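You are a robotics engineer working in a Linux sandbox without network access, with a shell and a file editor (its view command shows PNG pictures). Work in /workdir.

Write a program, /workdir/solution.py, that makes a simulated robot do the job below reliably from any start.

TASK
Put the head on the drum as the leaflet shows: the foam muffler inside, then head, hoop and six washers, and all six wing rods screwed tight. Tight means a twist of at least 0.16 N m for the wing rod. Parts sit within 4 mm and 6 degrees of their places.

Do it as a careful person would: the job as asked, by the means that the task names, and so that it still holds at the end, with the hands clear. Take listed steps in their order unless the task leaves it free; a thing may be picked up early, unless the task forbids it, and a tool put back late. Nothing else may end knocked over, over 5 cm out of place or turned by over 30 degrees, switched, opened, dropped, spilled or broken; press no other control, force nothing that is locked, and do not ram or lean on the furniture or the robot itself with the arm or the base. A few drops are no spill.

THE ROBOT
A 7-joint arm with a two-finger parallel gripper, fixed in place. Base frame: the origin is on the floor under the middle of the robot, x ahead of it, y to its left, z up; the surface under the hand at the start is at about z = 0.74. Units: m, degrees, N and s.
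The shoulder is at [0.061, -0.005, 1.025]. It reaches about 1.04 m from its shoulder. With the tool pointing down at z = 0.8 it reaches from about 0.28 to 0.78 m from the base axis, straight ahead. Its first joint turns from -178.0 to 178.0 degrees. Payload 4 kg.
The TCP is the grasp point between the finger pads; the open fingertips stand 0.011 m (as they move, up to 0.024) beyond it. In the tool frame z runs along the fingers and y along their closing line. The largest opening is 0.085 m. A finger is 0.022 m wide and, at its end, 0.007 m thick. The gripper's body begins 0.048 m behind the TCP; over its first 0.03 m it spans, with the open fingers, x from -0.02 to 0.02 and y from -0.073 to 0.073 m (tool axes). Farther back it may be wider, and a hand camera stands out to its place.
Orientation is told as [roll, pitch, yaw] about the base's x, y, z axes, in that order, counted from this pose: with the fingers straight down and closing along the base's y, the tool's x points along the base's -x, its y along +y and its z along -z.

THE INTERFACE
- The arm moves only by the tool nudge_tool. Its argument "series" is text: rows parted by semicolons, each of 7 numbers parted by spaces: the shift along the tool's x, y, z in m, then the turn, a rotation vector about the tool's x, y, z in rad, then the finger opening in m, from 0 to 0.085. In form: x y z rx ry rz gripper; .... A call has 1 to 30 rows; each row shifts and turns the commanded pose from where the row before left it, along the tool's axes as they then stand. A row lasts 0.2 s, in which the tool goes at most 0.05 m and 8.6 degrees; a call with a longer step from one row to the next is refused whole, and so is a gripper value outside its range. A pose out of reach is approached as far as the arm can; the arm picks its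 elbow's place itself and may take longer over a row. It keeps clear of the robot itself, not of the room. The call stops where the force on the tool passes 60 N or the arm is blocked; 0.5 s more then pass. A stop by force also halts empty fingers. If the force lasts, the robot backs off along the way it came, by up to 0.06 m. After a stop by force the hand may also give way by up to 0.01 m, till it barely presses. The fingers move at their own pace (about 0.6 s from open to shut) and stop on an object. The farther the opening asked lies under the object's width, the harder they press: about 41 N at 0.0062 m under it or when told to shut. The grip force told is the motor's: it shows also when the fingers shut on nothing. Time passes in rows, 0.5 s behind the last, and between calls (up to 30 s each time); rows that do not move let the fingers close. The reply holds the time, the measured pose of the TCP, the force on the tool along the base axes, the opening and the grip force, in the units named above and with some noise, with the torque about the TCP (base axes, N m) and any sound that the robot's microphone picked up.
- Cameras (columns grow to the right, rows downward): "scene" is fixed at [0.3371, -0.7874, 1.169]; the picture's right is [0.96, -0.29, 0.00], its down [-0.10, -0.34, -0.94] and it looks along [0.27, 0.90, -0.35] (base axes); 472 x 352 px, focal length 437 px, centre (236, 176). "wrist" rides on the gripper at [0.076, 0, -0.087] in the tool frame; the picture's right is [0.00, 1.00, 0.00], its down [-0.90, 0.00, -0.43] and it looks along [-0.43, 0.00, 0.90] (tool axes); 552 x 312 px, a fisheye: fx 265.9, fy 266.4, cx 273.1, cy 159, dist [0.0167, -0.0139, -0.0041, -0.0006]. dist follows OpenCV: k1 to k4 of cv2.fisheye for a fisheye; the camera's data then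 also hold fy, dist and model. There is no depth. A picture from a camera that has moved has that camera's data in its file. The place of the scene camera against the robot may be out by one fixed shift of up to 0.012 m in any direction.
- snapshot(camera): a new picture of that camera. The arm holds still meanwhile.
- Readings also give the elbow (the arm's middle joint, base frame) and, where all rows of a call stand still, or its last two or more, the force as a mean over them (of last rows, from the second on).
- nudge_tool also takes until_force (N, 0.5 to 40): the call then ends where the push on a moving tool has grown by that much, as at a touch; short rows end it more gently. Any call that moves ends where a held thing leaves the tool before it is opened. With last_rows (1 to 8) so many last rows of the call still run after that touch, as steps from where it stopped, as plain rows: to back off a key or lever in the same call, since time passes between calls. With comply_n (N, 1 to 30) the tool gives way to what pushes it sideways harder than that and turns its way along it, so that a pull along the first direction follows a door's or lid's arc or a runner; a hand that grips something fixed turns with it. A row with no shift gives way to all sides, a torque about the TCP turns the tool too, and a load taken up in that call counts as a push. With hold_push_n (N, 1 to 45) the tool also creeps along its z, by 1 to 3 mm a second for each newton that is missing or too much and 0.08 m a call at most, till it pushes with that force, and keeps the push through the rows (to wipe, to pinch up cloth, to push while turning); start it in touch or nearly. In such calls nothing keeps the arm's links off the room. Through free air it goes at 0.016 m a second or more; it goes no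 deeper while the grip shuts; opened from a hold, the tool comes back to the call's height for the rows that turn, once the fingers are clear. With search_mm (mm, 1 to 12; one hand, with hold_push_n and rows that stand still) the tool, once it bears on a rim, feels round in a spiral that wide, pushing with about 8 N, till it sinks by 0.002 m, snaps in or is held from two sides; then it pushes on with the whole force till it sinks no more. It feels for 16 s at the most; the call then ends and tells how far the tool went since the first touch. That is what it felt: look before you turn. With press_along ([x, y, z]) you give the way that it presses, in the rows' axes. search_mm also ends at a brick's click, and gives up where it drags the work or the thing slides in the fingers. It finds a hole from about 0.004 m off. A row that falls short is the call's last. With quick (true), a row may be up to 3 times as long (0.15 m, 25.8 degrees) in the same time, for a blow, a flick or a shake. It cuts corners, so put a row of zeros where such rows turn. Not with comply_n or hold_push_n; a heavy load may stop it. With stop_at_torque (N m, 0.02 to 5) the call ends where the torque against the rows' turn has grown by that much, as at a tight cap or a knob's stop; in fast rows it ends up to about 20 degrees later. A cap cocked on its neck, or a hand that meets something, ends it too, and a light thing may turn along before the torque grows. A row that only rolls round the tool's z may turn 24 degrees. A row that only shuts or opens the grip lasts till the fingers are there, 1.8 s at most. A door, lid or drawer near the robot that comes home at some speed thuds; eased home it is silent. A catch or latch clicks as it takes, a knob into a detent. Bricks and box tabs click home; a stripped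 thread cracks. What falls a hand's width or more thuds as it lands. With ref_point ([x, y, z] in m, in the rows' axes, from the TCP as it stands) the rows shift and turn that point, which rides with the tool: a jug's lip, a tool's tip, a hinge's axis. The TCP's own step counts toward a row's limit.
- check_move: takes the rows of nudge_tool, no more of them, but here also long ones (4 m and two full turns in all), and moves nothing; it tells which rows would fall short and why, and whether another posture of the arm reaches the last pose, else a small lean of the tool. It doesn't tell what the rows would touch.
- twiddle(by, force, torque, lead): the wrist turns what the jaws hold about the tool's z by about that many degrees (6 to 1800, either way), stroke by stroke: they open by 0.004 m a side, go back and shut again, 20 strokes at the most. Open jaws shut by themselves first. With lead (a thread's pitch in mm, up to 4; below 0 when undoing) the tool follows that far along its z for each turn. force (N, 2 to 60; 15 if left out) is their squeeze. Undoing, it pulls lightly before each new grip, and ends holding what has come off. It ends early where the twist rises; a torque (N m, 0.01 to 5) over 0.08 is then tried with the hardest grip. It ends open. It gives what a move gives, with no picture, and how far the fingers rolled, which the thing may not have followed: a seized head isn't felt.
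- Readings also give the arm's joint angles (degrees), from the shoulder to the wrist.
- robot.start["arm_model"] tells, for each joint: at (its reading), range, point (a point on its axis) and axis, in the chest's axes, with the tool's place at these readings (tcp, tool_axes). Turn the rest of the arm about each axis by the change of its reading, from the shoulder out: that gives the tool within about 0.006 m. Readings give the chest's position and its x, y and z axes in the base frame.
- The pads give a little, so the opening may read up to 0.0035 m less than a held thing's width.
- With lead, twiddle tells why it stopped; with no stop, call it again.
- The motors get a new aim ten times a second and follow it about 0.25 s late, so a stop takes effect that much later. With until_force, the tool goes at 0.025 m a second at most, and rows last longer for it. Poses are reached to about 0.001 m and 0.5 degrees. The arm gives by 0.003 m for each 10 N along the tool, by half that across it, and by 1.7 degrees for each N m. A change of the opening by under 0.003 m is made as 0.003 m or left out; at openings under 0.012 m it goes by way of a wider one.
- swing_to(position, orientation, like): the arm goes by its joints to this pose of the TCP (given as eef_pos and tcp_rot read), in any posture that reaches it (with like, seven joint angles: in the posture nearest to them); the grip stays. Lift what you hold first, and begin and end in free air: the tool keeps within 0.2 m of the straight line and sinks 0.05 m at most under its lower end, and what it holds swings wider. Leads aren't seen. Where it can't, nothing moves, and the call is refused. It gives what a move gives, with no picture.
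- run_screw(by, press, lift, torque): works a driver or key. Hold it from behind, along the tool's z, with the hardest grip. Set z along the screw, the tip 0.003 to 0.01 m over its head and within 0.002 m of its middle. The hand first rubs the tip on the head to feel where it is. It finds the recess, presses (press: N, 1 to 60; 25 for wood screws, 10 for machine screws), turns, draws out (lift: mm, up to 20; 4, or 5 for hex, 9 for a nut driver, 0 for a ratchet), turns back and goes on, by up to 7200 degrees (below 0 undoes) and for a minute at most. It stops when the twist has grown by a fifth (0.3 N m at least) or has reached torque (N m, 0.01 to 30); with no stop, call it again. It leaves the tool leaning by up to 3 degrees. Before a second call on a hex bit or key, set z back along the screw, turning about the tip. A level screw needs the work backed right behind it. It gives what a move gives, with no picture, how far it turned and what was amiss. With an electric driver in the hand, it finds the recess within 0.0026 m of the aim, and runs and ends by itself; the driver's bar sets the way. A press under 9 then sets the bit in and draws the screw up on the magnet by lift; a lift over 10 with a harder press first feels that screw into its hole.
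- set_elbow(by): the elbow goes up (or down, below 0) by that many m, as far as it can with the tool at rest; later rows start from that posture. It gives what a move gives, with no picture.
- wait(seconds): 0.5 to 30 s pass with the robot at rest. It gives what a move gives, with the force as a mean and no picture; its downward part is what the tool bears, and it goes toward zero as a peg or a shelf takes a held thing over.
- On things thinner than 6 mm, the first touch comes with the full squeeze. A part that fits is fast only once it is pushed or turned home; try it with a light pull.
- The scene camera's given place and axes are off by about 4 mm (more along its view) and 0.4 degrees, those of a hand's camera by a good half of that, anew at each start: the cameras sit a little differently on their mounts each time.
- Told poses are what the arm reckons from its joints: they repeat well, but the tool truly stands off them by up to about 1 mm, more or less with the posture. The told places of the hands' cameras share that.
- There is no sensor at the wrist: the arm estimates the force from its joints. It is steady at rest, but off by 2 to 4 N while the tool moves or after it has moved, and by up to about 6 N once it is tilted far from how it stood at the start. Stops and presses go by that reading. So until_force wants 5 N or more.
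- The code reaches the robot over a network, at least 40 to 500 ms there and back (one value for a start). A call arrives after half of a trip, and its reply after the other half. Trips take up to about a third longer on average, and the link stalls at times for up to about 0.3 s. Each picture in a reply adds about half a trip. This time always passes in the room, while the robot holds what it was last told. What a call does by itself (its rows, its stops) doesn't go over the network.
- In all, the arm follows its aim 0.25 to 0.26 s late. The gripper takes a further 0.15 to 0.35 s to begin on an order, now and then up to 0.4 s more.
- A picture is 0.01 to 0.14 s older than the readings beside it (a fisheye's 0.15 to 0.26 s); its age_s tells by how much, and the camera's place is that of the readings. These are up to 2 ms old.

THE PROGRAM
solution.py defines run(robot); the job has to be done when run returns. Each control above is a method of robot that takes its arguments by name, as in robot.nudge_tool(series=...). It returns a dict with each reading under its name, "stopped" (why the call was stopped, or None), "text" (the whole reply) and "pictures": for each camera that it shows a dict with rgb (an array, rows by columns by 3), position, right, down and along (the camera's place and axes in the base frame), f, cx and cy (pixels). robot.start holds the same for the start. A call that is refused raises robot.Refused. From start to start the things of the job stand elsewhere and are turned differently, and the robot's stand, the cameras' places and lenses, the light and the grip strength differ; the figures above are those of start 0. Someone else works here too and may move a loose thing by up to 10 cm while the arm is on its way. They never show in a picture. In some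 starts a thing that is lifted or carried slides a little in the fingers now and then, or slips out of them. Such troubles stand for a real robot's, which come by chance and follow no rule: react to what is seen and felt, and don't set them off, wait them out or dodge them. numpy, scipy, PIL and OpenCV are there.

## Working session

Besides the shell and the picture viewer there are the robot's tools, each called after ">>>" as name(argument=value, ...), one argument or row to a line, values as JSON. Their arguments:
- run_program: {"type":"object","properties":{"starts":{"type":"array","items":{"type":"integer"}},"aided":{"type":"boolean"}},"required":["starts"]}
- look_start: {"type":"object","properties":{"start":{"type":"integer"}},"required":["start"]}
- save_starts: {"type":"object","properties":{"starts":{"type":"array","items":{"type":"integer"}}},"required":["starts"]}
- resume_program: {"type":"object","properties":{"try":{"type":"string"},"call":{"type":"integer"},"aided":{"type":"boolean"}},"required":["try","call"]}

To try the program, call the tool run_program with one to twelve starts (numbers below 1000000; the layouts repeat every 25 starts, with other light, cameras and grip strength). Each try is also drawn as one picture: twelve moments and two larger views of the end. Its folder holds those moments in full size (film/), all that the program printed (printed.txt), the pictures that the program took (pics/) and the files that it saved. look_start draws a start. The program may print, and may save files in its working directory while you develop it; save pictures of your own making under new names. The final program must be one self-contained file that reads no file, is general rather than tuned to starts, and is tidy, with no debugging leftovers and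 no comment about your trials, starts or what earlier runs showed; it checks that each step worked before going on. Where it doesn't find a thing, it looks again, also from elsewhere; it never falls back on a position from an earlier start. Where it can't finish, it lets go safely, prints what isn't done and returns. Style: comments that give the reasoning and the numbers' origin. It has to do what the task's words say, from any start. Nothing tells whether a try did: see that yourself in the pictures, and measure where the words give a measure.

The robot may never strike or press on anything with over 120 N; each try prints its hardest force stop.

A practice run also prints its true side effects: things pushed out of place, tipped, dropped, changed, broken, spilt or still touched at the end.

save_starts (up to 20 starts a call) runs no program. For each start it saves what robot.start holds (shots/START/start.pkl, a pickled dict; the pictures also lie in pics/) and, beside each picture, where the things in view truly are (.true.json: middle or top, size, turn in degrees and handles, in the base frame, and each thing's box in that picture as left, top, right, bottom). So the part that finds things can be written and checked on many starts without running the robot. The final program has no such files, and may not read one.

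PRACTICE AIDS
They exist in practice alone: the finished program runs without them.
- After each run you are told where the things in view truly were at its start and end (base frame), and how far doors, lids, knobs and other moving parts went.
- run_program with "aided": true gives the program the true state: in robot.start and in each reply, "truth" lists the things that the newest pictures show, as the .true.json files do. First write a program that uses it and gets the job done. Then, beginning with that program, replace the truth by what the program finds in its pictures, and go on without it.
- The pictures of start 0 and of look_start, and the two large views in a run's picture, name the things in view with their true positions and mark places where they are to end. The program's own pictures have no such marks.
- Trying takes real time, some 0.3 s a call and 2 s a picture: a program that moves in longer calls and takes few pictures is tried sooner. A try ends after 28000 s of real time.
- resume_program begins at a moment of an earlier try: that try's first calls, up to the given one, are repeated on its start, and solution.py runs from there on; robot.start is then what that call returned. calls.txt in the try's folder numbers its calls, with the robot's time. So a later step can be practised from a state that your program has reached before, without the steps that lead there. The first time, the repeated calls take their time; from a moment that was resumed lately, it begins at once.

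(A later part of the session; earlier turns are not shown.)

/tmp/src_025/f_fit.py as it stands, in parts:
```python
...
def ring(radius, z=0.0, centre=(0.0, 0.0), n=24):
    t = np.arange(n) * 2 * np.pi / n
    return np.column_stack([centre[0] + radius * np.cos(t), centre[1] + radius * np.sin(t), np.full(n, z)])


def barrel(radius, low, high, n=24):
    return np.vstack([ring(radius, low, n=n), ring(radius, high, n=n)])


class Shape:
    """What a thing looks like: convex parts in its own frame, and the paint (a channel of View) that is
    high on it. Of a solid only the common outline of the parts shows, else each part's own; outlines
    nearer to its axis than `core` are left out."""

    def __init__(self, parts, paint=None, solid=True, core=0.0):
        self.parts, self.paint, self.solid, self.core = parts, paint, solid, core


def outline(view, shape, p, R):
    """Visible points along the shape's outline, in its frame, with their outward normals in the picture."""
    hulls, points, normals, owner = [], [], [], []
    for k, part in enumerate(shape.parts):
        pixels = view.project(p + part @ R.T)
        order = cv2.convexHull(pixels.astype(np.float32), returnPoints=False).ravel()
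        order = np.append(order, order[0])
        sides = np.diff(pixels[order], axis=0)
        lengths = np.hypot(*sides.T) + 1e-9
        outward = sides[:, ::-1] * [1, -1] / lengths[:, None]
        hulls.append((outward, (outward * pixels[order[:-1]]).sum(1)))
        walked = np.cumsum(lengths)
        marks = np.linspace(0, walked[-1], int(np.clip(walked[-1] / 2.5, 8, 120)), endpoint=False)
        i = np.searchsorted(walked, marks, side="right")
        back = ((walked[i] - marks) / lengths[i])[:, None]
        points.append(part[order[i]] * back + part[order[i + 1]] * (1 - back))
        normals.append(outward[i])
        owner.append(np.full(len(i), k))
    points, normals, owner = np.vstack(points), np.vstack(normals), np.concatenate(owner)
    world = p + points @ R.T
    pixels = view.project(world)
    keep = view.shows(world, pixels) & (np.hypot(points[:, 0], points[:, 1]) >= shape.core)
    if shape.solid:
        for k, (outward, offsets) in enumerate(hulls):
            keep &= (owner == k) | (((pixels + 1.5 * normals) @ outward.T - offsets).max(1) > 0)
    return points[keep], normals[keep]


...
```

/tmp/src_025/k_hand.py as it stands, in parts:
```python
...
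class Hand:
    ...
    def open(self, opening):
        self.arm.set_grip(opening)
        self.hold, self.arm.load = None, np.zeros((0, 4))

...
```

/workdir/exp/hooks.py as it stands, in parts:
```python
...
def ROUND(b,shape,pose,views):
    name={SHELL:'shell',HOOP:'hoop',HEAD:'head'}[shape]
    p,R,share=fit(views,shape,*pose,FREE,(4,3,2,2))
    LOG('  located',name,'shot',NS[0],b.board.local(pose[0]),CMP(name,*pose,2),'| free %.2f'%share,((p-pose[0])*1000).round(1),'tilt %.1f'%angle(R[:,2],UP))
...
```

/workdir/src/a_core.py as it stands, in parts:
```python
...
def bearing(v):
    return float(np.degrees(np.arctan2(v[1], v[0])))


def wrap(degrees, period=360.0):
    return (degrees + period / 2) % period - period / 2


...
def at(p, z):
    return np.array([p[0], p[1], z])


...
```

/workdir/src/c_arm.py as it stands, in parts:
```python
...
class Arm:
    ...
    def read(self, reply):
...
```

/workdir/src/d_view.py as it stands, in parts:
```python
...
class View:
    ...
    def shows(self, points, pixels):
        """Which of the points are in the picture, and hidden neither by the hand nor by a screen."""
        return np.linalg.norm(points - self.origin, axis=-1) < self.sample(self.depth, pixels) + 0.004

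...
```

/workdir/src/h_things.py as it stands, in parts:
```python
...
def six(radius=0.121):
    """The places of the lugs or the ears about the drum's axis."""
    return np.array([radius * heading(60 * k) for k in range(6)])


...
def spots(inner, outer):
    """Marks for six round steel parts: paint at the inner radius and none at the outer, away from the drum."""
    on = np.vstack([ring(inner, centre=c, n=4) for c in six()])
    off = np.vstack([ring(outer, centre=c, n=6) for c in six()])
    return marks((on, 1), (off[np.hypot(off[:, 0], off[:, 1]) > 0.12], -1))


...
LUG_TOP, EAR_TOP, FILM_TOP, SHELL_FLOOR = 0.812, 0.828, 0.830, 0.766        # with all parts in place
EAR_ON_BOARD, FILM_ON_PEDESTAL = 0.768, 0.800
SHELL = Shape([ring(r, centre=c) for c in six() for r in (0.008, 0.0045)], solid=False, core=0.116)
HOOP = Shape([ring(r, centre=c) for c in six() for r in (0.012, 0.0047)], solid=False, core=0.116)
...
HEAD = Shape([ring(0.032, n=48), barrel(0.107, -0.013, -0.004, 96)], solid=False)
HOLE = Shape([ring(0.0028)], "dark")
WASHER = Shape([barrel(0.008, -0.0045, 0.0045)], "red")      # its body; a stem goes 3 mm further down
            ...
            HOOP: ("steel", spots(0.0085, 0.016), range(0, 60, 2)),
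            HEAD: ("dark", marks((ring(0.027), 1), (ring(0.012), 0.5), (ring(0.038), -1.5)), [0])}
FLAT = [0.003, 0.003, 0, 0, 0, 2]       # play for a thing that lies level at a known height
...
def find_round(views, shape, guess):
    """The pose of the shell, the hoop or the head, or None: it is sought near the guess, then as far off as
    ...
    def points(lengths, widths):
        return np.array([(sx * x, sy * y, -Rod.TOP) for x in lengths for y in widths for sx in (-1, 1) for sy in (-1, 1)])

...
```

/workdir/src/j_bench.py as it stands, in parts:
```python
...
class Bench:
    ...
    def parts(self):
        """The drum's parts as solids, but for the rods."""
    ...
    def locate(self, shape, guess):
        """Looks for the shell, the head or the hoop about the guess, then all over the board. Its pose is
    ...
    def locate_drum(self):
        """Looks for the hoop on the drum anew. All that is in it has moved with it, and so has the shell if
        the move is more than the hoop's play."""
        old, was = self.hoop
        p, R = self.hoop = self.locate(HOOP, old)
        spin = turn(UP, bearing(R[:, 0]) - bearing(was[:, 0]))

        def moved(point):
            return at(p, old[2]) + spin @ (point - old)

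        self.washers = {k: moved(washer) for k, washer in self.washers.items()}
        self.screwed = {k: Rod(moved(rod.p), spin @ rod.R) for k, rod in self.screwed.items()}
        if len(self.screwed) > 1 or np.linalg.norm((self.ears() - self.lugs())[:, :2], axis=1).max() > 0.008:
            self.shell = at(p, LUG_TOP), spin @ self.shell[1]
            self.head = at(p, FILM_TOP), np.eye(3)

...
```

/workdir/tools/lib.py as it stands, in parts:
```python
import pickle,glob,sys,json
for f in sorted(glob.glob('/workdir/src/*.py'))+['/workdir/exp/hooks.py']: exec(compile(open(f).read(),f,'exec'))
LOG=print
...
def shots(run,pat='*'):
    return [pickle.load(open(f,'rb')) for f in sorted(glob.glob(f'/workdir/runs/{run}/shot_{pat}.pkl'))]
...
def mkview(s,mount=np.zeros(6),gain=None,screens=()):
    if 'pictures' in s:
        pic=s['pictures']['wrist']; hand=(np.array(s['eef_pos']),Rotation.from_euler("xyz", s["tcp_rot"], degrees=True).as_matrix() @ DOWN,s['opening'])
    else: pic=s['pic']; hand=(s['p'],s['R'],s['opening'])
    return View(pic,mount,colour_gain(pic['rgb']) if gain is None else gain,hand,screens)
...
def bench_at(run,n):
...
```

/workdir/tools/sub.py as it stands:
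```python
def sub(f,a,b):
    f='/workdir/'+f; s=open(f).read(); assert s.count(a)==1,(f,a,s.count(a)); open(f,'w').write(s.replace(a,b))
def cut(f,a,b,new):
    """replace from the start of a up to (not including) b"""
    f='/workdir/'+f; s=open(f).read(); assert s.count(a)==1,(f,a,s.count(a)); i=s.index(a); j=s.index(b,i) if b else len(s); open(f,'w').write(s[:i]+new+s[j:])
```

```bash
cd /workdir && python3 - <<'EOF'
exec(open('tools/sub.py').read())
sub('src/f_fit.py','''    keep = view.shows(world, pixels) & (np.hypot(points[:, 0], points[:, 1]) >= shape.core)
''','''    radii = np.hypot(points[:, 0], points[:, 1])
    keep = view.shows(world, pixels) & ((radii <= shape.hidden[0]) | (radii >= shape.hidden[1]))
''')
sub('src/f_fit.py','''else each part's own; outlines
    nearer to its axis than `core` are left out."""

    def __init__(self, parts, paint=None, solid=True, core=0.0):
        self.parts, self.paint, self.solid, self.core = parts, paint, solid, core''','''else each part's own; outlines
    between the `hidden` radii are left out."""

    def __init__(self, parts, paint=None, solid=True, hidden=(0, 0)):
        self.parts, self.paint, self.solid, self.hidden = parts, paint, solid, hidden''')
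cut('src/h_things.py','SHELL = Shape(','HOLE = Shape','''WALL = (0.09, 0.116)        # between these radii the lugs and ears merge into their walls
SHELL = Shape([ring(r, centre=c) for c in six() for r in (0.008, 0.0045)], solid=False, hidden=WALL)
HOOP = Shape([ring(r, centre=c) for c in six() for r in (0.012, 0.0047)], solid=False, hidden=WALL)
EAR = Shape(HOOP.parts[:2], solid=False, hidden=WALL)
LUG = Shape(SHELL.parts[:2], solid=False, hidden=WALL)
HEAD = Shape([ring(0.032, n=48), barrel(0.107, -0.013, -0.004, 96)], solid=False)       # its dot and its ring
DRUM = Shape(HOOP.parts[::2] + [ring(0.032, FILM_TOP - EAR_TOP, n=48)], solid=False, hidden=WALL)
''')
sub('src/h_things.py','''            HEAD: ("dark",''','''            DRUM: ("steel", spots(0.01, 0.02), range(0, 60, 2)),
            HEAD: ("dark",''')
sub('src/j_bench.py','self.hoop = self.locate(HOOP, old)','self.hoop = self.locate(DRUM, old)')
sub('exp/hooks.py',"{SHELL:'shell',","{DRUM:'hoop',SHELL:'shell',")
EOF
cat > /tmp/t2.py <<'EOF'
exec(open('/workdir/tools/lib.py').read())
for run,n in (('024_start125',0),('024_start140',0),('024_start125',88),('024_start140',84),('024_start146',110)):
  n=n or len(glob.glob(f'/workdir/runs/{run}/shot_*.pkl'))
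  ss=shots(run)[n-2:n]; b,_=bench_at(run,n); views=[mkview(s,s['mount'],s['gain'],b.board.solids) for s in ss]
  t=[t for s in ss for t in s['truth'] if 'hoop' in t['name']][0]; c=np.array(t['centre'])
  for off in ([.005,-.004,0],[.03,.05,0]):
    r=find_round(views,DRUM,at(c,EAR_TOP)+off); print(r and ((r[0]-c)*1000,wrap(bearing(r[1][:,0])-t['yaw']-90,60)))
EOF
python3 /tmp/t2.py
```

```text
   round 0.79 0.79 [0.7348 0.0634 0.8279] tilt 0.9
(array([-1.1564, -1.558 , -1.    ]), 0.18725795241421395)
   round 0.07 0.13 [0.774  0.1129 0.8324] tilt 8.8
   round 0.79 0.80 [0.7348 0.0634 0.8278] tilt 0.9
(array([-1.1408, -1.5371, -1.    ]), 0.19219406342764955)
   round 0.80 0.78 [0.6926 0.1683 0.827 ] tilt 0.5
(array([ 0.5315,  1.016 , -1.    ]), -0.013100550349747664)
   round 0.12 0.16 [0.7325 0.2155 0.8353] tilt 3.7
   round 0.81 0.78 [0.6925 0.1683 0.827 ] tilt 0.6
(array([ 0.498 ,  1.0603, -1.    ]), 0.032338191321983345)
   round 0.80 0.84 [0.6222 0.0561 0.8282] tilt 1.1
(array([ 0.1573, -0.7928, -1.    ]), 0.1968165454582831)
   round 0.15 0.19 [0.6642 0.1036 0.8338] tilt 3.4
   round 0.80 0.85 [0.6222 0.0561 0.8281] tilt 1.1
(array([ 0.1657, -0.7925, -1.    ]), 0.19505971535814837)
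   round 0.80 0.81 [0.6068 0.1539 0.8279] tilt 0.8
(array([-0.3921,  1.7391, -1.    ]), -0.11708122374159302)
   round 0.16 0.11 [0.6478 0.2023 0.8271] tilt 9.0
   round 0.80 0.81 [0.6068 0.1539 0.8279] tilt 0.8
(array([-0.3841,  1.7495, -1.    ]), -0.12315161519369155)
   round 0.87 0.89 [0.6101 0.1584 0.8283] tilt 0.7
(array([-0.0043,  0.3094, -1.    ]), 0.36788094949434935)
   round 0.17 0.16 [0.65   0.2089 0.8314] tilt 2.4
   round 0.87 0.89 [0.6101 0.1584 0.8283] tilt 0.7
(array([ 0.0055,  0.3113, -1.    ]), 0.36426565784418585)
```

```bash
cd /workdir && ls && wc -l src/*.py exp/j1.py exp/k1.py exp/hooks.py && cat tools/mk.sh && cat exp/j1.py exp/k1.py
```

```text
__pycache__
exp
pics
runs
shots
solution.py
src
start0
tools
view
   187 src/a_core.py
   101 src/b_solid.py
   218 src/c_arm.py
   157 src/d_view.py
    60 src/e_board.py
   145 src/f_fit.py
   146 src/g_rods.py
   181 src/h_things.py
   191 src/i_plan.py
   282 src/j_bench.py
   119 src/k_hand.py
   127 src/l_rack.py
   234 src/m_parts.py
   270 src/n_fasten.py
    64 exp/j1.py
    24 exp/k1.py
    83 exp/hooks.py
  2589 total
#!/bin/bash
cd /workdir; cat src/*.py exp/hooks.py exp/$1.py > solution.py; python3 -m py_compile solution.py
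def collect(b,hand,racking,big,washers,screwing,step,seed):
    rng=np.random.default_rng(seed); arm=b.arm
    step('head'); big.head_on()
    step('rack')
    for rod in sorted([r for r in b.rods if r.hole is None],key=lambda r:-b.board.rack.distance(r.p))[:4]:
        with hand.mending():
            rod=b.study(rod.p+.012*rod.axis,375); plan=rod and racking.plan(rod,False)
            if plan: racking.move(rod,*plan)
    step('draw'); big.draw_drum(); b.measure_lugs(); step('hoop'); big.hoop_on()
    def fallen(name,old):
        b.over(at(hand.lost_at,.79)); TRUTH.append(b.robot.snapshot(camera='scene')['truth']); 
        new=[t for T in TRUTH[-3:] for t in T if name in t['name'] and all(np.linalg.norm(np.array(t['centre'])-o)>.012 for o in old)]
        del TRUTH[-1]
        LOG('FALLEN shot',NS[0],'from',hand.lost_at,new[:1] and (new[0]['centre'],new[0]['tilt'],new[0]['yaw']))
        return np.array(new[0]['centre']) if new else None
    def drop(target,f,z):
        p=at(arm.p+(target-arm.p)*f,z); b.go(p,arm.aim_R)
        hand.lost_at=hand.hold.thing_pose(arm.p,arm.R)[0]; hand.open(.03); arm.rest(2); LOG(arm.reply.get('sound'))
    old=[at(s,.773) for s in b.board.washer_seats]
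    for k in range(6):
        step('drop washer')
        try:
            washers.take_next(); ear=b.ears()[rng.integers(6)]
            if k==0: drop(ear+[.002,.003,0],1,.862)
            else: drop(ear,[0,.0,.2,.5,.8,.95][k],[0,.83,.88,.9,.9,.9][k])
            p=fallen('washer',old)
            if p is not None:
                old.append(p); b.looks(p,[(0,-.09,.12),(-.09,0,.12),(0,.09,.12),(.09,0,.12)]); b.look_down(p,bearing(p)+180+np.arange(-90,91,30))
        except Failed as e: LOG('x',e); hand.get_clear()
    old=[r.p+r.axis*.0255 for r in b.rods]
    for rod in [r for r in b.rods if r.hole is not None][:5]:
        step('drop rod')
        try:
            b.rods.remove(rod); hand.take(next(small_holds(rod,(FLATS,ENDS),b.fixed(),b.loose(),arm,True)),lift=.055)
            drop(at(b.shell[0],0)+rng.uniform(-.09,.09,3),1,.94)
            p=fallen('rod',old)
            if p is not None:
                old.append(p); b.looks(p,[(.012,-.055,.155),(.055,0,.155),(.012,.055,.155),(-.05,0,.155)])
        except Failed as e: LOG('x',e); hand.get_clear()
    step('tour'); b.tour(True)
def run(robot):
    import traceback
    b=Bench(robot); hand=Hand(b); racking=Racking(hand); big=BigParts(hand,racking); washers=Washers(hand); screwing=Screwing(hand,racking,washers)
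    def step(n): LOG('=====',n,'t',b.arm.reply['clock'],'cpu %.0f'%_t.process_time())
    try:
        layout=LAYOUT(robot); LOG('layout',layout)
        b.find_the_board(); b.calibrate(); views=b.survey()
        if layout in COLLECT: return collect(b,hand,racking,big,washers,screwing,step,layout)
        pose=find_muffler(views,b.board,(-0.36,-0.4),(0.0,0.4))
        step('muffler'); big.muffler_in(pose and pose[0])
        step('head'); big.head_on()
        step('rack'); racking.rack_all(); home=b.shell[0]
        step('draw'); big.draw_drum(); b.measure_lugs()
        step('hoop'); big.hoop_on()
        step('washers')
        for k in range(6): washers.seat(k)
        for k in (3,0,2,5,1,4): step('start %d'%k); screwing.start(k)
        for k in (3,0,2,5,1,4): step('tighten %d'%k); screwing.tighten(k)
        step('check')
        for k in (3,0): screwing.tighten(k)
        step('home'); big.push_drum_to(home); b.over(at(home,.83))
        step('DONE')
    except Exception: LOG(traceback.format_exc()); step('FAILED')
COLLECT=(3,8,12)
def run(robot):
    import traceback; LIMIT[0]=700
    b=Bench(robot); hand=Hand(b); racking=Racking(hand); big=BigParts(hand,racking); arm=b.arm
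    def step(n): LOG('=====',n,'t',b.arm.reply['clock'],'cpu %.0f'%_t.process_time())
    def elbow(by):
        t=arm.reply['clock']; q=arm.q; p=arm.p
        try: arm.read(robot.set_elbow(by=by)); LOG('elbow',by,q.round(),arm.q.round(),'dt %.1f'%(arm.reply['clock']-t),((arm.p-p)*1000).round(1),arm.reply['elbow'],arm.reply['text'][:150] if by==.3 else '')
        except robot.Refused as e: LOG('refused',by,e)
    try:
        layout=LAYOUT(robot); LOG('layout',layout); rng=np.random.default_rng(layout)
        b.find_the_board(); b.calibrate()
        step('head'); big.head_on()
        step('draw'); big.draw_drum(); b.measure_lugs()
        step('hoop'); big.hoop_on()
        for i in range(2):
            step('spoil'); p,R=b.hoop; b.hoop=None
            hold=ranked(hoop_holds(p,R,FILM_TOP),b.solids(),arm,-.001)[2*i]; hand.grip(hold)
            out=unit(at(hold.p-p,0)); Rt=turn(np.cross(UP,-out),5); ang=rng.uniform(-9,9)
            d=-out*rng.uniform(.004,.012) if i==0 else np.zeros(3)
            P,Q=hold.tool_pose(p+UP*.009,Rt@R); arm.move(P,Q,step=.003,twist=1)
            P,Q=hold.tool_pose(p+UP*.009+d,turn(UP,ang)@Rt@R); arm.move(P,Q,step=.003,twist=1); LOG('spoilt by',d,ang); hand.let_go(.02); b.hoop=p,R
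            step('hoop again'); big.hoop_on()
        step('DONE')
    except Exception: LOG(traceback.format_exc()); step('FAILED')
```

```bash
cd /workdir && cat exp/hooks.py && cat src/a_core.py src/c_arm.py
```

```text
import pickle,time as _t
np.set_printoptions(precision=4, suppress=True, linewidth=200)
def LOG(*x):
    with open('log.txt','a') as f: print(*x,file=f)
def ST(a,tag=''):
    LOG('  ',tag,'| p',a.p,'err',((a.p-a.aim_p)*1000).round(1),'F',a.force,'op',a.opening,a.reply['grasp_force'],'q',a.q.round().astype(int),'t',a.reply['clock'], ('STOP '+a.stopped[:70]) if a.stopped else '', a.reply.get('sound',''))
NS=[0]; TRUTH=[]; LIMIT=[3600]
def KEEP(b,rep):
    a=b.arm; NS[0]+=1
    if a.reply['clock']>LIMIT[0]: raise KeyError('watchdog')
    pickle.dump(dict(pic=rep['pictures']['wrist'],p=a.p,R=a.R,q=a.q,truth=rep.get('truth'),opening=a.opening,mount=b.mount,gain=b.gain,
        board=b.board and (*b.board.origin[:2],b.board.yaw),shell=b.shell,head=b.head,hoop=b.hoop,muffler=b.muffler,t=a.reply['clock']),open('shot_%03d.pkl'%NS[0],'wb'))
    TRUTH.append(rep.get('truth') or [])
def TRUE(name,near=None,n=1):
    ts=[t for T in TRUTH[:-n-1:-1] for t in T if name in t['name']]
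    if not ts: return None
    return ts[0] if near is None else min(ts,key=lambda t:round(float(np.linalg.norm(np.array(t['centre'])-near)),3))
def SHOW(b,tag,rods=None):
    LOG(tag,'shot',NS[0],'t',b.arm.reply['clock'],'cpu %.0f'%_t.process_time())
    for rod in (b.rods if rods is None else rods)+REJ:
        c=rod.p+rod.axis*.0255; t=TRUE('rod',c,3 if rods is not None else 25)
        if any(rod is r for r in REJ) and rod.share<.3: continue
        LOG('     ','REJ' if any(rod is r for r in REJ) else 'rod',(b.board.local(c)*1000).round().astype(int),'hole',rod.hole,'tilt %.0f m %.0f s %.2f'%(angle(-rod.axis,UP),rod.merit,rod.share),
            t and 'err %s tilt %d yaw %.0f'%(((c-t['centre'])*1000).round(1),t['tilt'],wrap(bearing(rod.R[:,0])-t['yaw'],180)))
    REJ.clear()
REJ=[]
def REJECT(rod,ok):
    if not ok: REJ.append(rod)
def PLAN(rod,hold,k,pose):
    p,R=hold.tool_pose(*pose)
    LOG('PLAN w',hold.width,'lean %.0f theta %.0f cam %.1f'%(angle(hold.R[:,2],-UP),angle(hold.R[:,2],rod.axis),hold.R[:,0]@rod.axis),'way',hold.way.round(1),'inner',hold.inner_p,'hole',k,'heading %.0f'%(bearing(R[:,2])),'crowded'*int(hold.crowded),'cpu %.0f'%_t.process_time())
def TRUE_ROD(b,hold):
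    rod=Rod(*hold.thing_pose(b.arm.p,b.arm.R)); c=rod.p+rod.axis*.0255; t=TRUE('rod',c)
    if t: LOG('      in hand shot',NS[0],'true-model',((t['centre']-c)*1000).round(1),'tilt %d/%.0f'%(t['tilt'],angle(-rod.axis,UP)))
MID=dict(head=-.0065,hoop=.001,muffler=0,washer=-.0015,shell=-.021)
def CMP(name,p,R,n=1,period=60):
    c=p+MID[name]*(R[:,2] if name!='washer' else UP); t=TRUE(name,c,n)
    return t and 'true-model %s tilt %s/%.1f yaw %.1f'%(((t['centre']-c)*1000).round(1),t.get('tilt'),angle(R[:,2],UP),wrap(t.get('yaw',0)+90-bearing(R[:,0]),period))
def TRUE_HELD(b,hold,name,snap=True):
    if 'truth' not in b.robot.start: return
    if snap: b.picture()
    LOG('      in hand shot',NS[0],name,CMP(name,*hold.thing_pose(b.arm.p,b.arm.R)))
def ROUND(b,shape,pose,views):
    name={DRUM:'hoop',SHELL:'shell',HOOP:'hoop',HEAD:'head'}[shape]
    p,R,share=fit(views,shape,*pose,FREE,(4,3,2,2))
    LOG('  located',name,'shot',NS[0],b.board.local(pose[0]),CMP(name,*pose,2),'| free %.2f'%share,((p-pose[0])*1000).round(1),'tilt %.1f'%angle(R[:,2],UP))
def MUFF(b,pose): LOG('  muffler shot',NS[0],b.board.local(pose[0]),'off centre',((pose[0]-b.shell[0])*1000).round(1),CMP('muffler',*pose,3))
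def EARLOG(b,k,p,share,ear):
    t=TRUE('hoop'); e=None
    if t: e=min(np.array(t['centre'])+six()@turn(UP,t['yaw']+90).T,key=lambda e:np.linalg.norm(e-p))
    w=TRUE('washer',p)
    LOG('  ear',k,'shot',NS[0],'bare' if ear is None else 'washer-ear %s'%((p-ear)*1000).round(1)[:2],'%.2f'%share,'true ear-model',t and ((e-p)*1000).round(1)[:2],w and np.linalg.norm(w['centre']-p)<.03 and ('true washer',((w['centre']-p)*1000).round(1),w['tilt']))
def LUGLOG(b,near,far,c,s):
    t=TRUE('shell')
    LOG('  lugs shot',NS[0],'%.2f %.2f'%(c,s),'near',((near-b.lugs()[3])*1000).round(1),'far',((far-b.lugs()[0])*1000).round(1),'dist %.1f'%(np.linalg.norm(far-near)*1000),t and ('true-model',((t['centre']-(near+far)/2)*1000).round(1)[:2],round(wrap(t['yaw']+90-bearing(far-near),60),1)))
def WINGLOG(b,k,rod):
    old=b.screwed[k]; t=TRUE('rod',old.p); s=TRUE('shell')
    LOG('  wing',k,'shot',NS[0],rod and 'moved %s %.0f'%(((rod.p-old.p)*1000).round(1)[:2],wrap(bearing(rod.R[:,0])-bearing(old.R[:,0]),180)),t and ('true',((t['centre']-(rod or old).p)*1000).round(1)[:2],t['centre'][2],t['tilt']),s and ('shell',s['centre'],s['yaw']))
def DROPPED(b):
    rep=b.robot.snapshot(camera='scene'); LOG('   DROPPED',b.arm.p,[(t['name'],t['centre'],t.get('tilt')) for t in rep.get('truth',[])])
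def LAYOUT(robot):
    import json
    mine=sorted(tuple(t['centre']) for t in robot.start.get('truth',[]))
    def score(n):
        th=[t['centre'] for c in ('wrist','scene') for t in json.load(open('/workdir/shots/%d/pics/000_%s.true.json'%(n,c)))['things']]
        return sum(min(np.linalg.norm(np.array(th)-m,axis=1))<.002 for m in mine)
    return max(range(25),key=score) if mine else None
def WASHLOG(p): LOG('  washer shot',NS[0],CMP('washer',p,np.eye(3)))
def ROWS(a,end,leeway,detour):
    up=a.kin.with_elbow_up(end)
    if leeway>25 or np.abs(up-a.q)[3:].max()>25 or (abs(M_[1][2])>25 and len(ELB)<12):
        if abs(M_[1][2])>25: ELB.append(1)
        LOG('   rows',leeway,detour,'gave',M_[1].round(),'plan',end.round(),'elbow',a.q.round(),'plan',up.round(),'%.1fs'%(a.reply['clock']-M_[0]))
ELB=[]
def NOWAY(a,p,R,solids):
    LOG('   NOWAY',a.q.round(),p,[g.round() for g in a.postures(p,R)])
    try: pickle.dump(dict(q=a.q,aim=(a.aim_p,a.aim_R),p=p,R=R,load=a.load,grip=a.grip,solids=[(type(s).__name__,s.__dict__) for s in solids]),open('noway_%d.pkl'%NS[0],'wb'))
    except Exception: pass
M_=[0,0]
def MARK(a): M_[:]=a.reply['clock'],a.q
def SWUNG(a,goal): LOG("   SWING %s -> %s %.0fs goal %s" % (M_[1].round(), a.q.round(), a.reply['clock'] - M_[0], goal.round()))
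def TWIST(a,b): LOG('      twist',a,b); return abs(a-b)
from contextlib import contextmanager, suppress
from functools import cached_property, lru_cache
from itertools import islice, product

import cv2
import numpy as np
from scipy import ndimage
from scipy.optimize import least_squares
from scipy.spatial import cKDTree
from scipy.spatial.transform import Rotation

UP = np.array([0.0, 0.0, 1.0])
DOWN = np.diag([-1.0, 1.0, -1.0])      # tool axes at roll = pitch = yaw = 0
TABLE = 0.74
CAMERA = np.array([0.076, 0.0, -0.087])     # the hand's camera in the tool frame


class Failed(Exception):
    """A step could not be done."""


class Mishap(Failed):
    """A try at a step went wrong in a way that a fresh look and a new try may mend."""


def unit(v):
    v = np.asarray(v, float)
    return v / np.linalg.norm(v)


def turn(axis, degrees):
    return Rotation.from_rotvec(unit(axis) * np.radians(degrees)).as_matrix()


def heading(degrees):
    return np.array([np.cos(np.radians(degrees)), np.sin(np.radians(degrees)), 0.0])


def bearing(v):
    return float(np.degrees(np.arctan2(v[1], v[0])))


def wrap(degrees, period=360.0):
    return (degrees + period / 2) % period - period / 2


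def angle(u, v):
    return float(np.degrees(np.arccos(np.clip(unit(u) @ unit(v), -1, 1))))


def turn_onto(u, v):
    """The least turn that takes one direction to the other."""
    return turn(np.cross(u, v) + 1e-9, angle(u, v))


def turn_between(A, B):
    return float(np.degrees(np.arccos(np.clip((np.trace(A.T @ B) - 1) / 2, -1, 1))))


def at(p, z):
    return np.array([p[0], p[1], z])


def tool(yaw, lean=0.0, roll=0.0):
    """Tool axes: the fingers lean from straight down toward the heading yaw, and the
    camera (at roll 0) is behind them, looking that way too."""
    return turn(UP, yaw) @ turn([0, 1, 0], -lean) @ DOWN @ turn(UP, roll)


def frame(z, y):
    """Axes with the given z, and a y as near as can be to the given one."""
    z = unit(z)
    x = unit(np.cross(y, z))
    return np.column_stack([x, np.cross(z, x), z])


def tip_reach(opening):
    """How far the fingertips stand beyond the TCP. They swing on parallel links, 57.5 mm long,
    which gives the stated 11 mm when open and 24 mm when shut."""
    return np.sqrt(0.0575 ** 2 - (opening / 2 - 0.0055) ** 2) - 0.033


class Kinematics:
    """The arm's own model, used to choose postures that keep clear of the joint limits."""

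    def __init__(self, start):
        model = start["arm_model"]
        chest = np.array(start["chest position"])
        self.zero = np.array(model["at"], float)
        self.limit = np.array(model["range"], float)
        self.points = np.array(model["point"]) + chest
        self.axes = np.array([unit(a) for a in model["axis"]])
        self.cross = np.array([np.cross(np.eye(3), a) for a in self.axes])
        self.tcp = np.array(model["tcp"]) + chest
        self.tool_axes = Rotation.from_matrix(np.array(model["tool_axes"]).T).as_matrix()

    def forward(self, q):
        """TCP, tool axes, and the place and axis of every joint."""
        R, t = np.eye(3), np.zeros(3)
        points, axes = np.empty((7, 3)), np.empty((7, 3))
        for i, a in enumerate(np.radians(q - self.zero)):
            points[i], axes[i] = R @ self.points[i] + t, R @ self.axes[i]
            K = self.cross[i]
            R = R @ (np.eye(3) + np.sin(a) * K + (1 - np.cos(a)) * K @ K)
            t = points[i] - R @ self.points[i]
        return R @ self.tcp + t, R @ self.tool_axes, points, axes

    def solve(self, p, R, q, swivel=0.05):
        """Damped least squares from q; by default the elbow's swivel (joint 3) is nearly held."""
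        q = np.array(q, float)
        weight = np.array([1, 1, swivel, 1, 1, 1, 1])
        for _ in range(40):
            here, axes_now, points, axes = self.forward(q)
            error = np.r_[p - here, 0.3 * Rotation.from_matrix(R @ axes_now.T).as_rotvec()]
            size = np.linalg.norm(error)
            if size < 3e-4:
                return q
            J = np.vstack([np.cross(axes, here - points).T, 0.3 * axes.T]) * weight
            step = weight * (J.T @ np.linalg.solve(J @ J.T + 2e-4 * np.eye(6), error))
            q += np.degrees(step * min(1.0, 0.5 / np.abs(step).max()))
        return None

    def margin(self, q):
        """Degrees left to the nearest joint limit; a nearly straight elbow counts as one."""
        return min(np.min(q - self.limit[:, 0]), np.min(self.limit[:, 1] - q), q[3] - 12)

    def awkward(self, q):
        """How much a posture is to be avoided: near a limit, with the elbow swung out or low, or the
        wrist turned over or nearly straight."""
        return (3 * max(25 - self.margin(q), 0) + 0.8 * abs(q[2]) + 2 * max(q[1] - 80, 0)
                + 0.6 * max(abs(q[4]) - 90, 0) + 2 * max(20 - abs(q[5]), 0))

    def track(self, q, poses):
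        """The posture that rows through these poses end in, for the arm follows them with the least
        motion of its joints; None if that runs into a limit."""
        least = min(2, self.margin(q) - 1)
        for p, R in poses:
            q = self.solve(p, R, q, swivel=1)
            if q is None or self.margin(q) < least:
                return None
        return q

    def with_elbow_up(self, q):
        """The posture that raising the elbow leads to, with the tool at rest."""
        p, R = self.forward(q)[:2]
        for swivel in np.arange(abs(q[2]) - 6, 14, -6):
            higher = self.solve(p, R, np.r_[q[:2], np.sign(q[2]) * swivel, q[3:]])
            if higher is None or self.margin(higher) < 3 or np.abs(higher - q).max() > 30:
                break
            q = higher
        return q

    def postures(self, p, R):
        """Elbow-up postures that reach the pose, with either bend of the wrist."""
        wrist = p - 0.31 * R[:, 2]
        found = []
        for swivel in (0, 25, -25, 55, -55):
            seed = [bearing(wrist - self.points[0]) + 0.5 * swivel, 40, swivel, 80, 0, 0, 0]
            q = self.aim_wrist(wrist, R, np.array(seed, float))
            q = None if q is None else self.solve(p, R, q)
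            if q is None:
                continue
            for flip in (0, 1):
                other = wrap(q + flip * np.array([0, 0, 0, 0, 180, -2 * q[5], 180]))
                other = self.solve(p, R, other)
                if other is not None and self.margin(wrap(other)) > 0:
                    found.append(wrap(other))
        return found

    def aim_wrist(self, wrist, R, q):
        """A first guess: joints 1, 2 and 4 bring the wrist there, 5 to 7 give the orientation."""
        for _ in range(15):
            _, _, points, axes = self.forward(q)
            error = wrist - points[5]
            if np.linalg.norm(error) < 0.004:
                break
            J = np.cross(axes[[0, 1, 3]], points[5] - points[[0, 1, 3]]).T
            step = J.T @ np.linalg.solve(J @ J.T + 1e-3 * np.eye(3), error)
            q[[0, 1, 3]] += np.degrees(step * min(1.0, 0.4 / np.abs(step).max()))
        else:
            if np.linalg.norm(error) > 0.02:
                return None
        _, straight, _, axes = self.forward(q)
        basis = frame(axes[4], axes[5])
        a, b, c = Rotation.from_matrix(basis.T @ R @ straight.T @ basis).as_euler("ZYZ", degrees=True)
        q[4:] = a, b, c * np.sign(axes[4] @ axes[6])
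        return q


# ---------------------------------------------------------------------------- the arm

class Arm:
    """Moves the tool to poses given in the base frame."""

    def __init__(self, robot):
        self.robot = robot
        self.kin = Kinematics(robot.start)
        self.read(robot.start)
        self.grip = min(self.opening, 0.085)
        self.load = np.zeros((0, 4))        # what the hand holds, as balls in the tool frame
        self.rebase()

    def read(self, reply):
        self.reply = reply
        self.p = np.array(reply["eef_pos"], float)
        self.R = Rotation.from_euler("xyz", reply["tcp_rot"], degrees=True).as_matrix() @ DOWN
        self.q = np.array(reply["joint angles"], float)
        self.force = np.array(reply["wrist_force"], float)
        self.opening = reply["opening"]
        self.stopped = reply["stopped"]
        return reply

    def rebase(self):
        """Rows count from the commanded pose, which is not told: take the measured one for it."""
        self.aim_p, self.aim_R, self.samples = self.p, self.R, 1

    def refine(self, at_most=4):
        """In free air the arm comes to rest within about 0.7 mm of its commanded pose, now on this
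        side and now on that, so a running mean of the readings finds that pose."""
        self.samples = min(self.samples + 1, at_most)
        spin = Rotation.from_matrix(self.aim_R.T @ self.R).as_rotvec()
        self.aim_p = self.aim_p + (self.p - self.aim_p) / self.samples
        self.aim_R = self.aim_R @ Rotation.from_rotvec(spin / self.samples).as_matrix()

    def send(self, rows, **options):
        for i in range(0, len(rows), 30):
            series = "; ".join(" ".join("%.6f" % x for x in row) for row in rows[i:i + 30])
            self.read(self.robot.nudge_tool(series=series, **options))
            if self.stopped:
                break

    def rows(self, poses, step=0.045, twist=8.0):
        """Straight legs through the poses, cut into rows of at most this step (m) and twist (degrees)."""
        rows, p0, R0 = [], self.aim_p, self.aim_R
        for p, R in poses:
            shift, spin = p - p0, Rotation.from_matrix(R0.T @ R).as_rotvec()
            n = int(np.ceil(max(np.linalg.norm(shift) / step, np.degrees(np.linalg.norm(spin)) / twist, 1)))
            for i in range(n):
                axes = R0 @ Rotation.from_rotvec(spin * i / n).as_matrix()
                rows.append([*(axes.T @ shift / n), *(spin / n), self.grip])
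            p0, R0 = p, R
        return rows

    def follow(self, poses, step=0.045, twist=8.0, **options):
        """Goes through the poses; True if nothing stopped it."""
        self.send(self.rows(poses, step, twist), **options)
        self.aim_p, self.aim_R = poses[-1]
        if self.stopped or "hold_push_n" in options:
            self.rebase()
        return not self.stopped

    def move(self, p, R=None, **options):
        return self.follow([(np.array(p, float), self.aim_R if R is None else R)], **options)

    def shift(self, by, **options):
        return self.move(self.aim_p + by, **options)

    def roll(self, degrees, advance=0.0, twist=23.0, **options):
        """Turns about the tool's z by rows of at most this twist, and goes so far along it."""
        n = int(abs(degrees) / twist) + 1
        self.send([[0, 0, advance / n, 0, 0, np.radians(degrees) / n, self.grip]] * n, **options)
        self.aim_p, self.aim_R = self.aim_p + advance * self.aim_R[:, 2], self.aim_R @ turn(UP, degrees)
        if self.stopped:
            self.rebase()

    def rest(self, seconds=0.5):
        self.read(self.robot.wait(seconds=seconds))

    def set_grip(self, opening):
        self.grip = float(np.clip(opening, 0, 0.085))
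        self.send([[0, 0, 0, 0, 0, 0, self.grip]])
        return self.opening

    def arrived(self):
        return np.linalg.norm(self.p - self.aim_p) < 0.004 and turn_between(self.R, self.aim_R) < 2.5

    def strain(self, q, start=None):
        """What it costs to go to a posture, from the present one or another: a change of the wrist's bend
        costs extra, for it takes a swing."""
        start = self.q if start is None else start
        return 0.2 * np.abs(q - start).max() + 20 * (q[5] * start[5] < 0) + self.kin.awkward(q)

    def postures(self, p, R):
        """The postures that have a pose in comfortable reach, best first."""
        return sorted([q for q in self.kin.postures(p, R) if self.kin.margin(q) > 6], key=self.strain)

    def reaches(self, p, R):
        return bool(self.postures(p, R))

    def raised(self, p, R, q, height):
        """The pose lifted to that height, and drawn in toward the shoulder or pushed out from it if reach
        calls for that, with its posture."""
        inward = unit(at(self.kin.points[1] - p, 0))
        for draw in sorted(np.arange(-0.1, 0.2, 0.02), key=abs):
            there = at(p, max(height, p[2])) + inward * draw
            posture = self.kin.solve(there, R, q)
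            if posture is not None and self.kin.margin(posture) > min(3, self.kin.margin(q) - 1):
                return there, posture
        return p, q

    def sweep(self, first, last, level=False):
        """The poses that the tool takes when all joints go evenly from one posture to another. With `level`
        it only turns that way, and its TCP keeps to an even arc about the base."""
        (r0, a0, z0), (r1, a1, z1) = [(np.hypot(*p[:2]), bearing(p), p[2])
                                      for p in (self.kin.forward(q)[0] for q in (first, last))]

        def pose(t):
            p, R = self.kin.forward(first + (last - first) * t)[:2]
            return (r0 + (r1 - r0) * t) * heading(a0 + (a1 - a0) * t) + UP * (z0 + (z1 - z0) * t) if level else p, R

        poses = [pose(t) for t in np.linspace(0, 1, 41)]
        step, twist = (0.03, 5.5) if len(self.load) else (0.042, 7.6)
        pace = np.cumsum([0] + [max(np.linalg.norm(p - o) / step, turn_between(R, O) / twist)
                                for (o, O), (p, R) in zip(poses, poses[1:])])
        return [pose(t) for t in np.interp(np.linspace(0, pace[-1], int(pace[-1]) + 2), pace, np.linspace(0, 1, 41))]

    def route(self, p, R, goal, solids, lowest, level=False, detour=False):
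        """Up, and across to over a posture at the first height that is clear of the solids: the poses on the
        way and the last one's posture; None if no height is clear. On the detour, the wrist changes its bend in
        the plane of the arm, which is the only way that rows surely take it through being straight."""
        balls = np.vstack([hand_shape(round(max(self.grip, self.opening), 3)), self.load])
        lowest = max(lowest, p[2], self.aim_p[2])
        for height in [lowest] + [h for h in (0.87, 0.90, 0.93, 0.97, 1.01, 1.06, 1.12) if h > lowest + 0.01]:
            up, first = self.raised(self.aim_p, self.aim_R, self.q, height)
            over, last = self.raised(p, R, goal, height)
            stops = [first] + [q * [1, 1, 0, 1, 0, 1, 1] for q in (first, last) if detour] + [last]
            across = [pose for leg in zip(stops, stops[1:]) for pose in self.sweep(*leg, level)[1:]]
            if clearance(*map(np.array, zip(*across)), balls, solids).min() > 0.015:
                return [(up, self.aim_R)] + across[:-1] + [(over, R)], last
        return None

    def comes_well(self, q, p, R, goal, leeway):
        """Whether rows go on from a posture to the pose, and end not much more awkwardly than the goal."""
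        end = None if q is None else self.kin.track(q, [(p, R)])
        return end is not None and self.kin.awkward(end) < self.kin.awkward(goal) + leeway

    def by_rows(self, p, R, goals, solids, leeway, detour=False):
        """Goes to over a pose by rows, if they lead to a good posture. Turns of the tool make the elbow
        swing out, so it is raised again. True if all that came out as foreseen."""
        for goal, level in product(goals, (True, False)):
            route = self.route(p, R, goal, solids, TABLE, level, detour)
            end = route and self.kin.track(self.q, route[0])
            if end is not None and self.comes_well(self.kin.with_elbow_up(end), p, R, goal, leeway):
                self.follow(route[0])
                self.report_trouble()
                MARK(self)
                if abs(self.q[2]) > 25:
                    self.read(self.robot.set_elbow(by=0.3))
                ROWS(self, end, leeway, detour)
                return self.comes_well(self.q, p, R, goal, leeway + 30)
        return False

    def by_swing(self, p, R, goals, solids):
        """Goes to over a pose by the joints, in legs so short that the tool strays and sinks less than swing_to
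        allows, for then it takes the straight way. False if that is refused."""
        def direct(first, last):
            way = np.array([pose[0] for pose in self.sweep(first, last)])
            return min(way[0, 2], way[-1, 2]) - way[:, 2].min() < 0.03 and \
                np.linalg.norm(way - np.linspace(way[0], way[-1], len(way)), axis=1).max() < 0.12

        for goal in goals[:2]:
            route = self.route(p, R, goal, solids, 0.97)
            if route is None:
                continue
            MARK(self)
            self.move(*route[0][0])
            self.report_trouble()
            legs = next((n for n in range(1, 8) if all(map(direct, np.linspace(self.q, route[1], n + 1),
                                                           np.linspace(self.q, route[1], n + 1)[1:]))), 8)
            stops = np.linspace(self.q, route[1], legs + 1)[1:]
            with suppress(self.robot.Refused):
                for q, (there, axes) in zip(stops, [self.kin.forward(q)[:2] for q in stops[:-1]] + route[0][-1:]):
                    angles = Rotation.from_matrix(axes @ DOWN.T @ turn([0, 1, 0], 0.001)).as_euler("xyz", degrees=True)
                    self.read(self.robot.swing_to(position=there.tolist(), orientation=angles.tolist(), like=q.tolist()))
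                    self.aim_p, self.aim_R, self.samples = there, axes, 4
                    self.report_trouble()
                SWUNG(self, goal)
                return self.comes_well(self.q, p, R, goal, 100)
            LOG('   REFUSED', self.q.round(), goal.round())
        return False

    def travel(self, p, R, solids):
        """Goes to a pose over the solids: by rows, which keep lowest, else by a swing, else in a poorer posture."""
        p = np.array(p, float)
        goals = self.postures(p, R)[:4]
        if not goals:
            raise Mishap("a place is out of reach")
        if not (self.by_rows(p, R, goals, solids, 25) or self.by_swing(p, R, goals, solids)
                or self.by_rows(p, R, goals, solids, 70) or self.by_rows(p, R, goals, solids, 70, detour=True)
                or self.by_rows(p, R, goals, solids, 300)):
            NOWAY(self, p, R, solids)
            raise Mishap("there is no way to a place")
        self.refine()
        if np.linalg.norm(p - self.aim_p) > 1e-4:
            self.move(p, R)
            self.report_trouble()
            self.refine()
        if not self.arrived():
            self.rebase()
            raise Mishap("the arm fell short of a place")

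    def report_trouble(self):
        if self.stopped:
            self.rebase()
            raise Mishap("the move was stopped: " + self.stopped)
```

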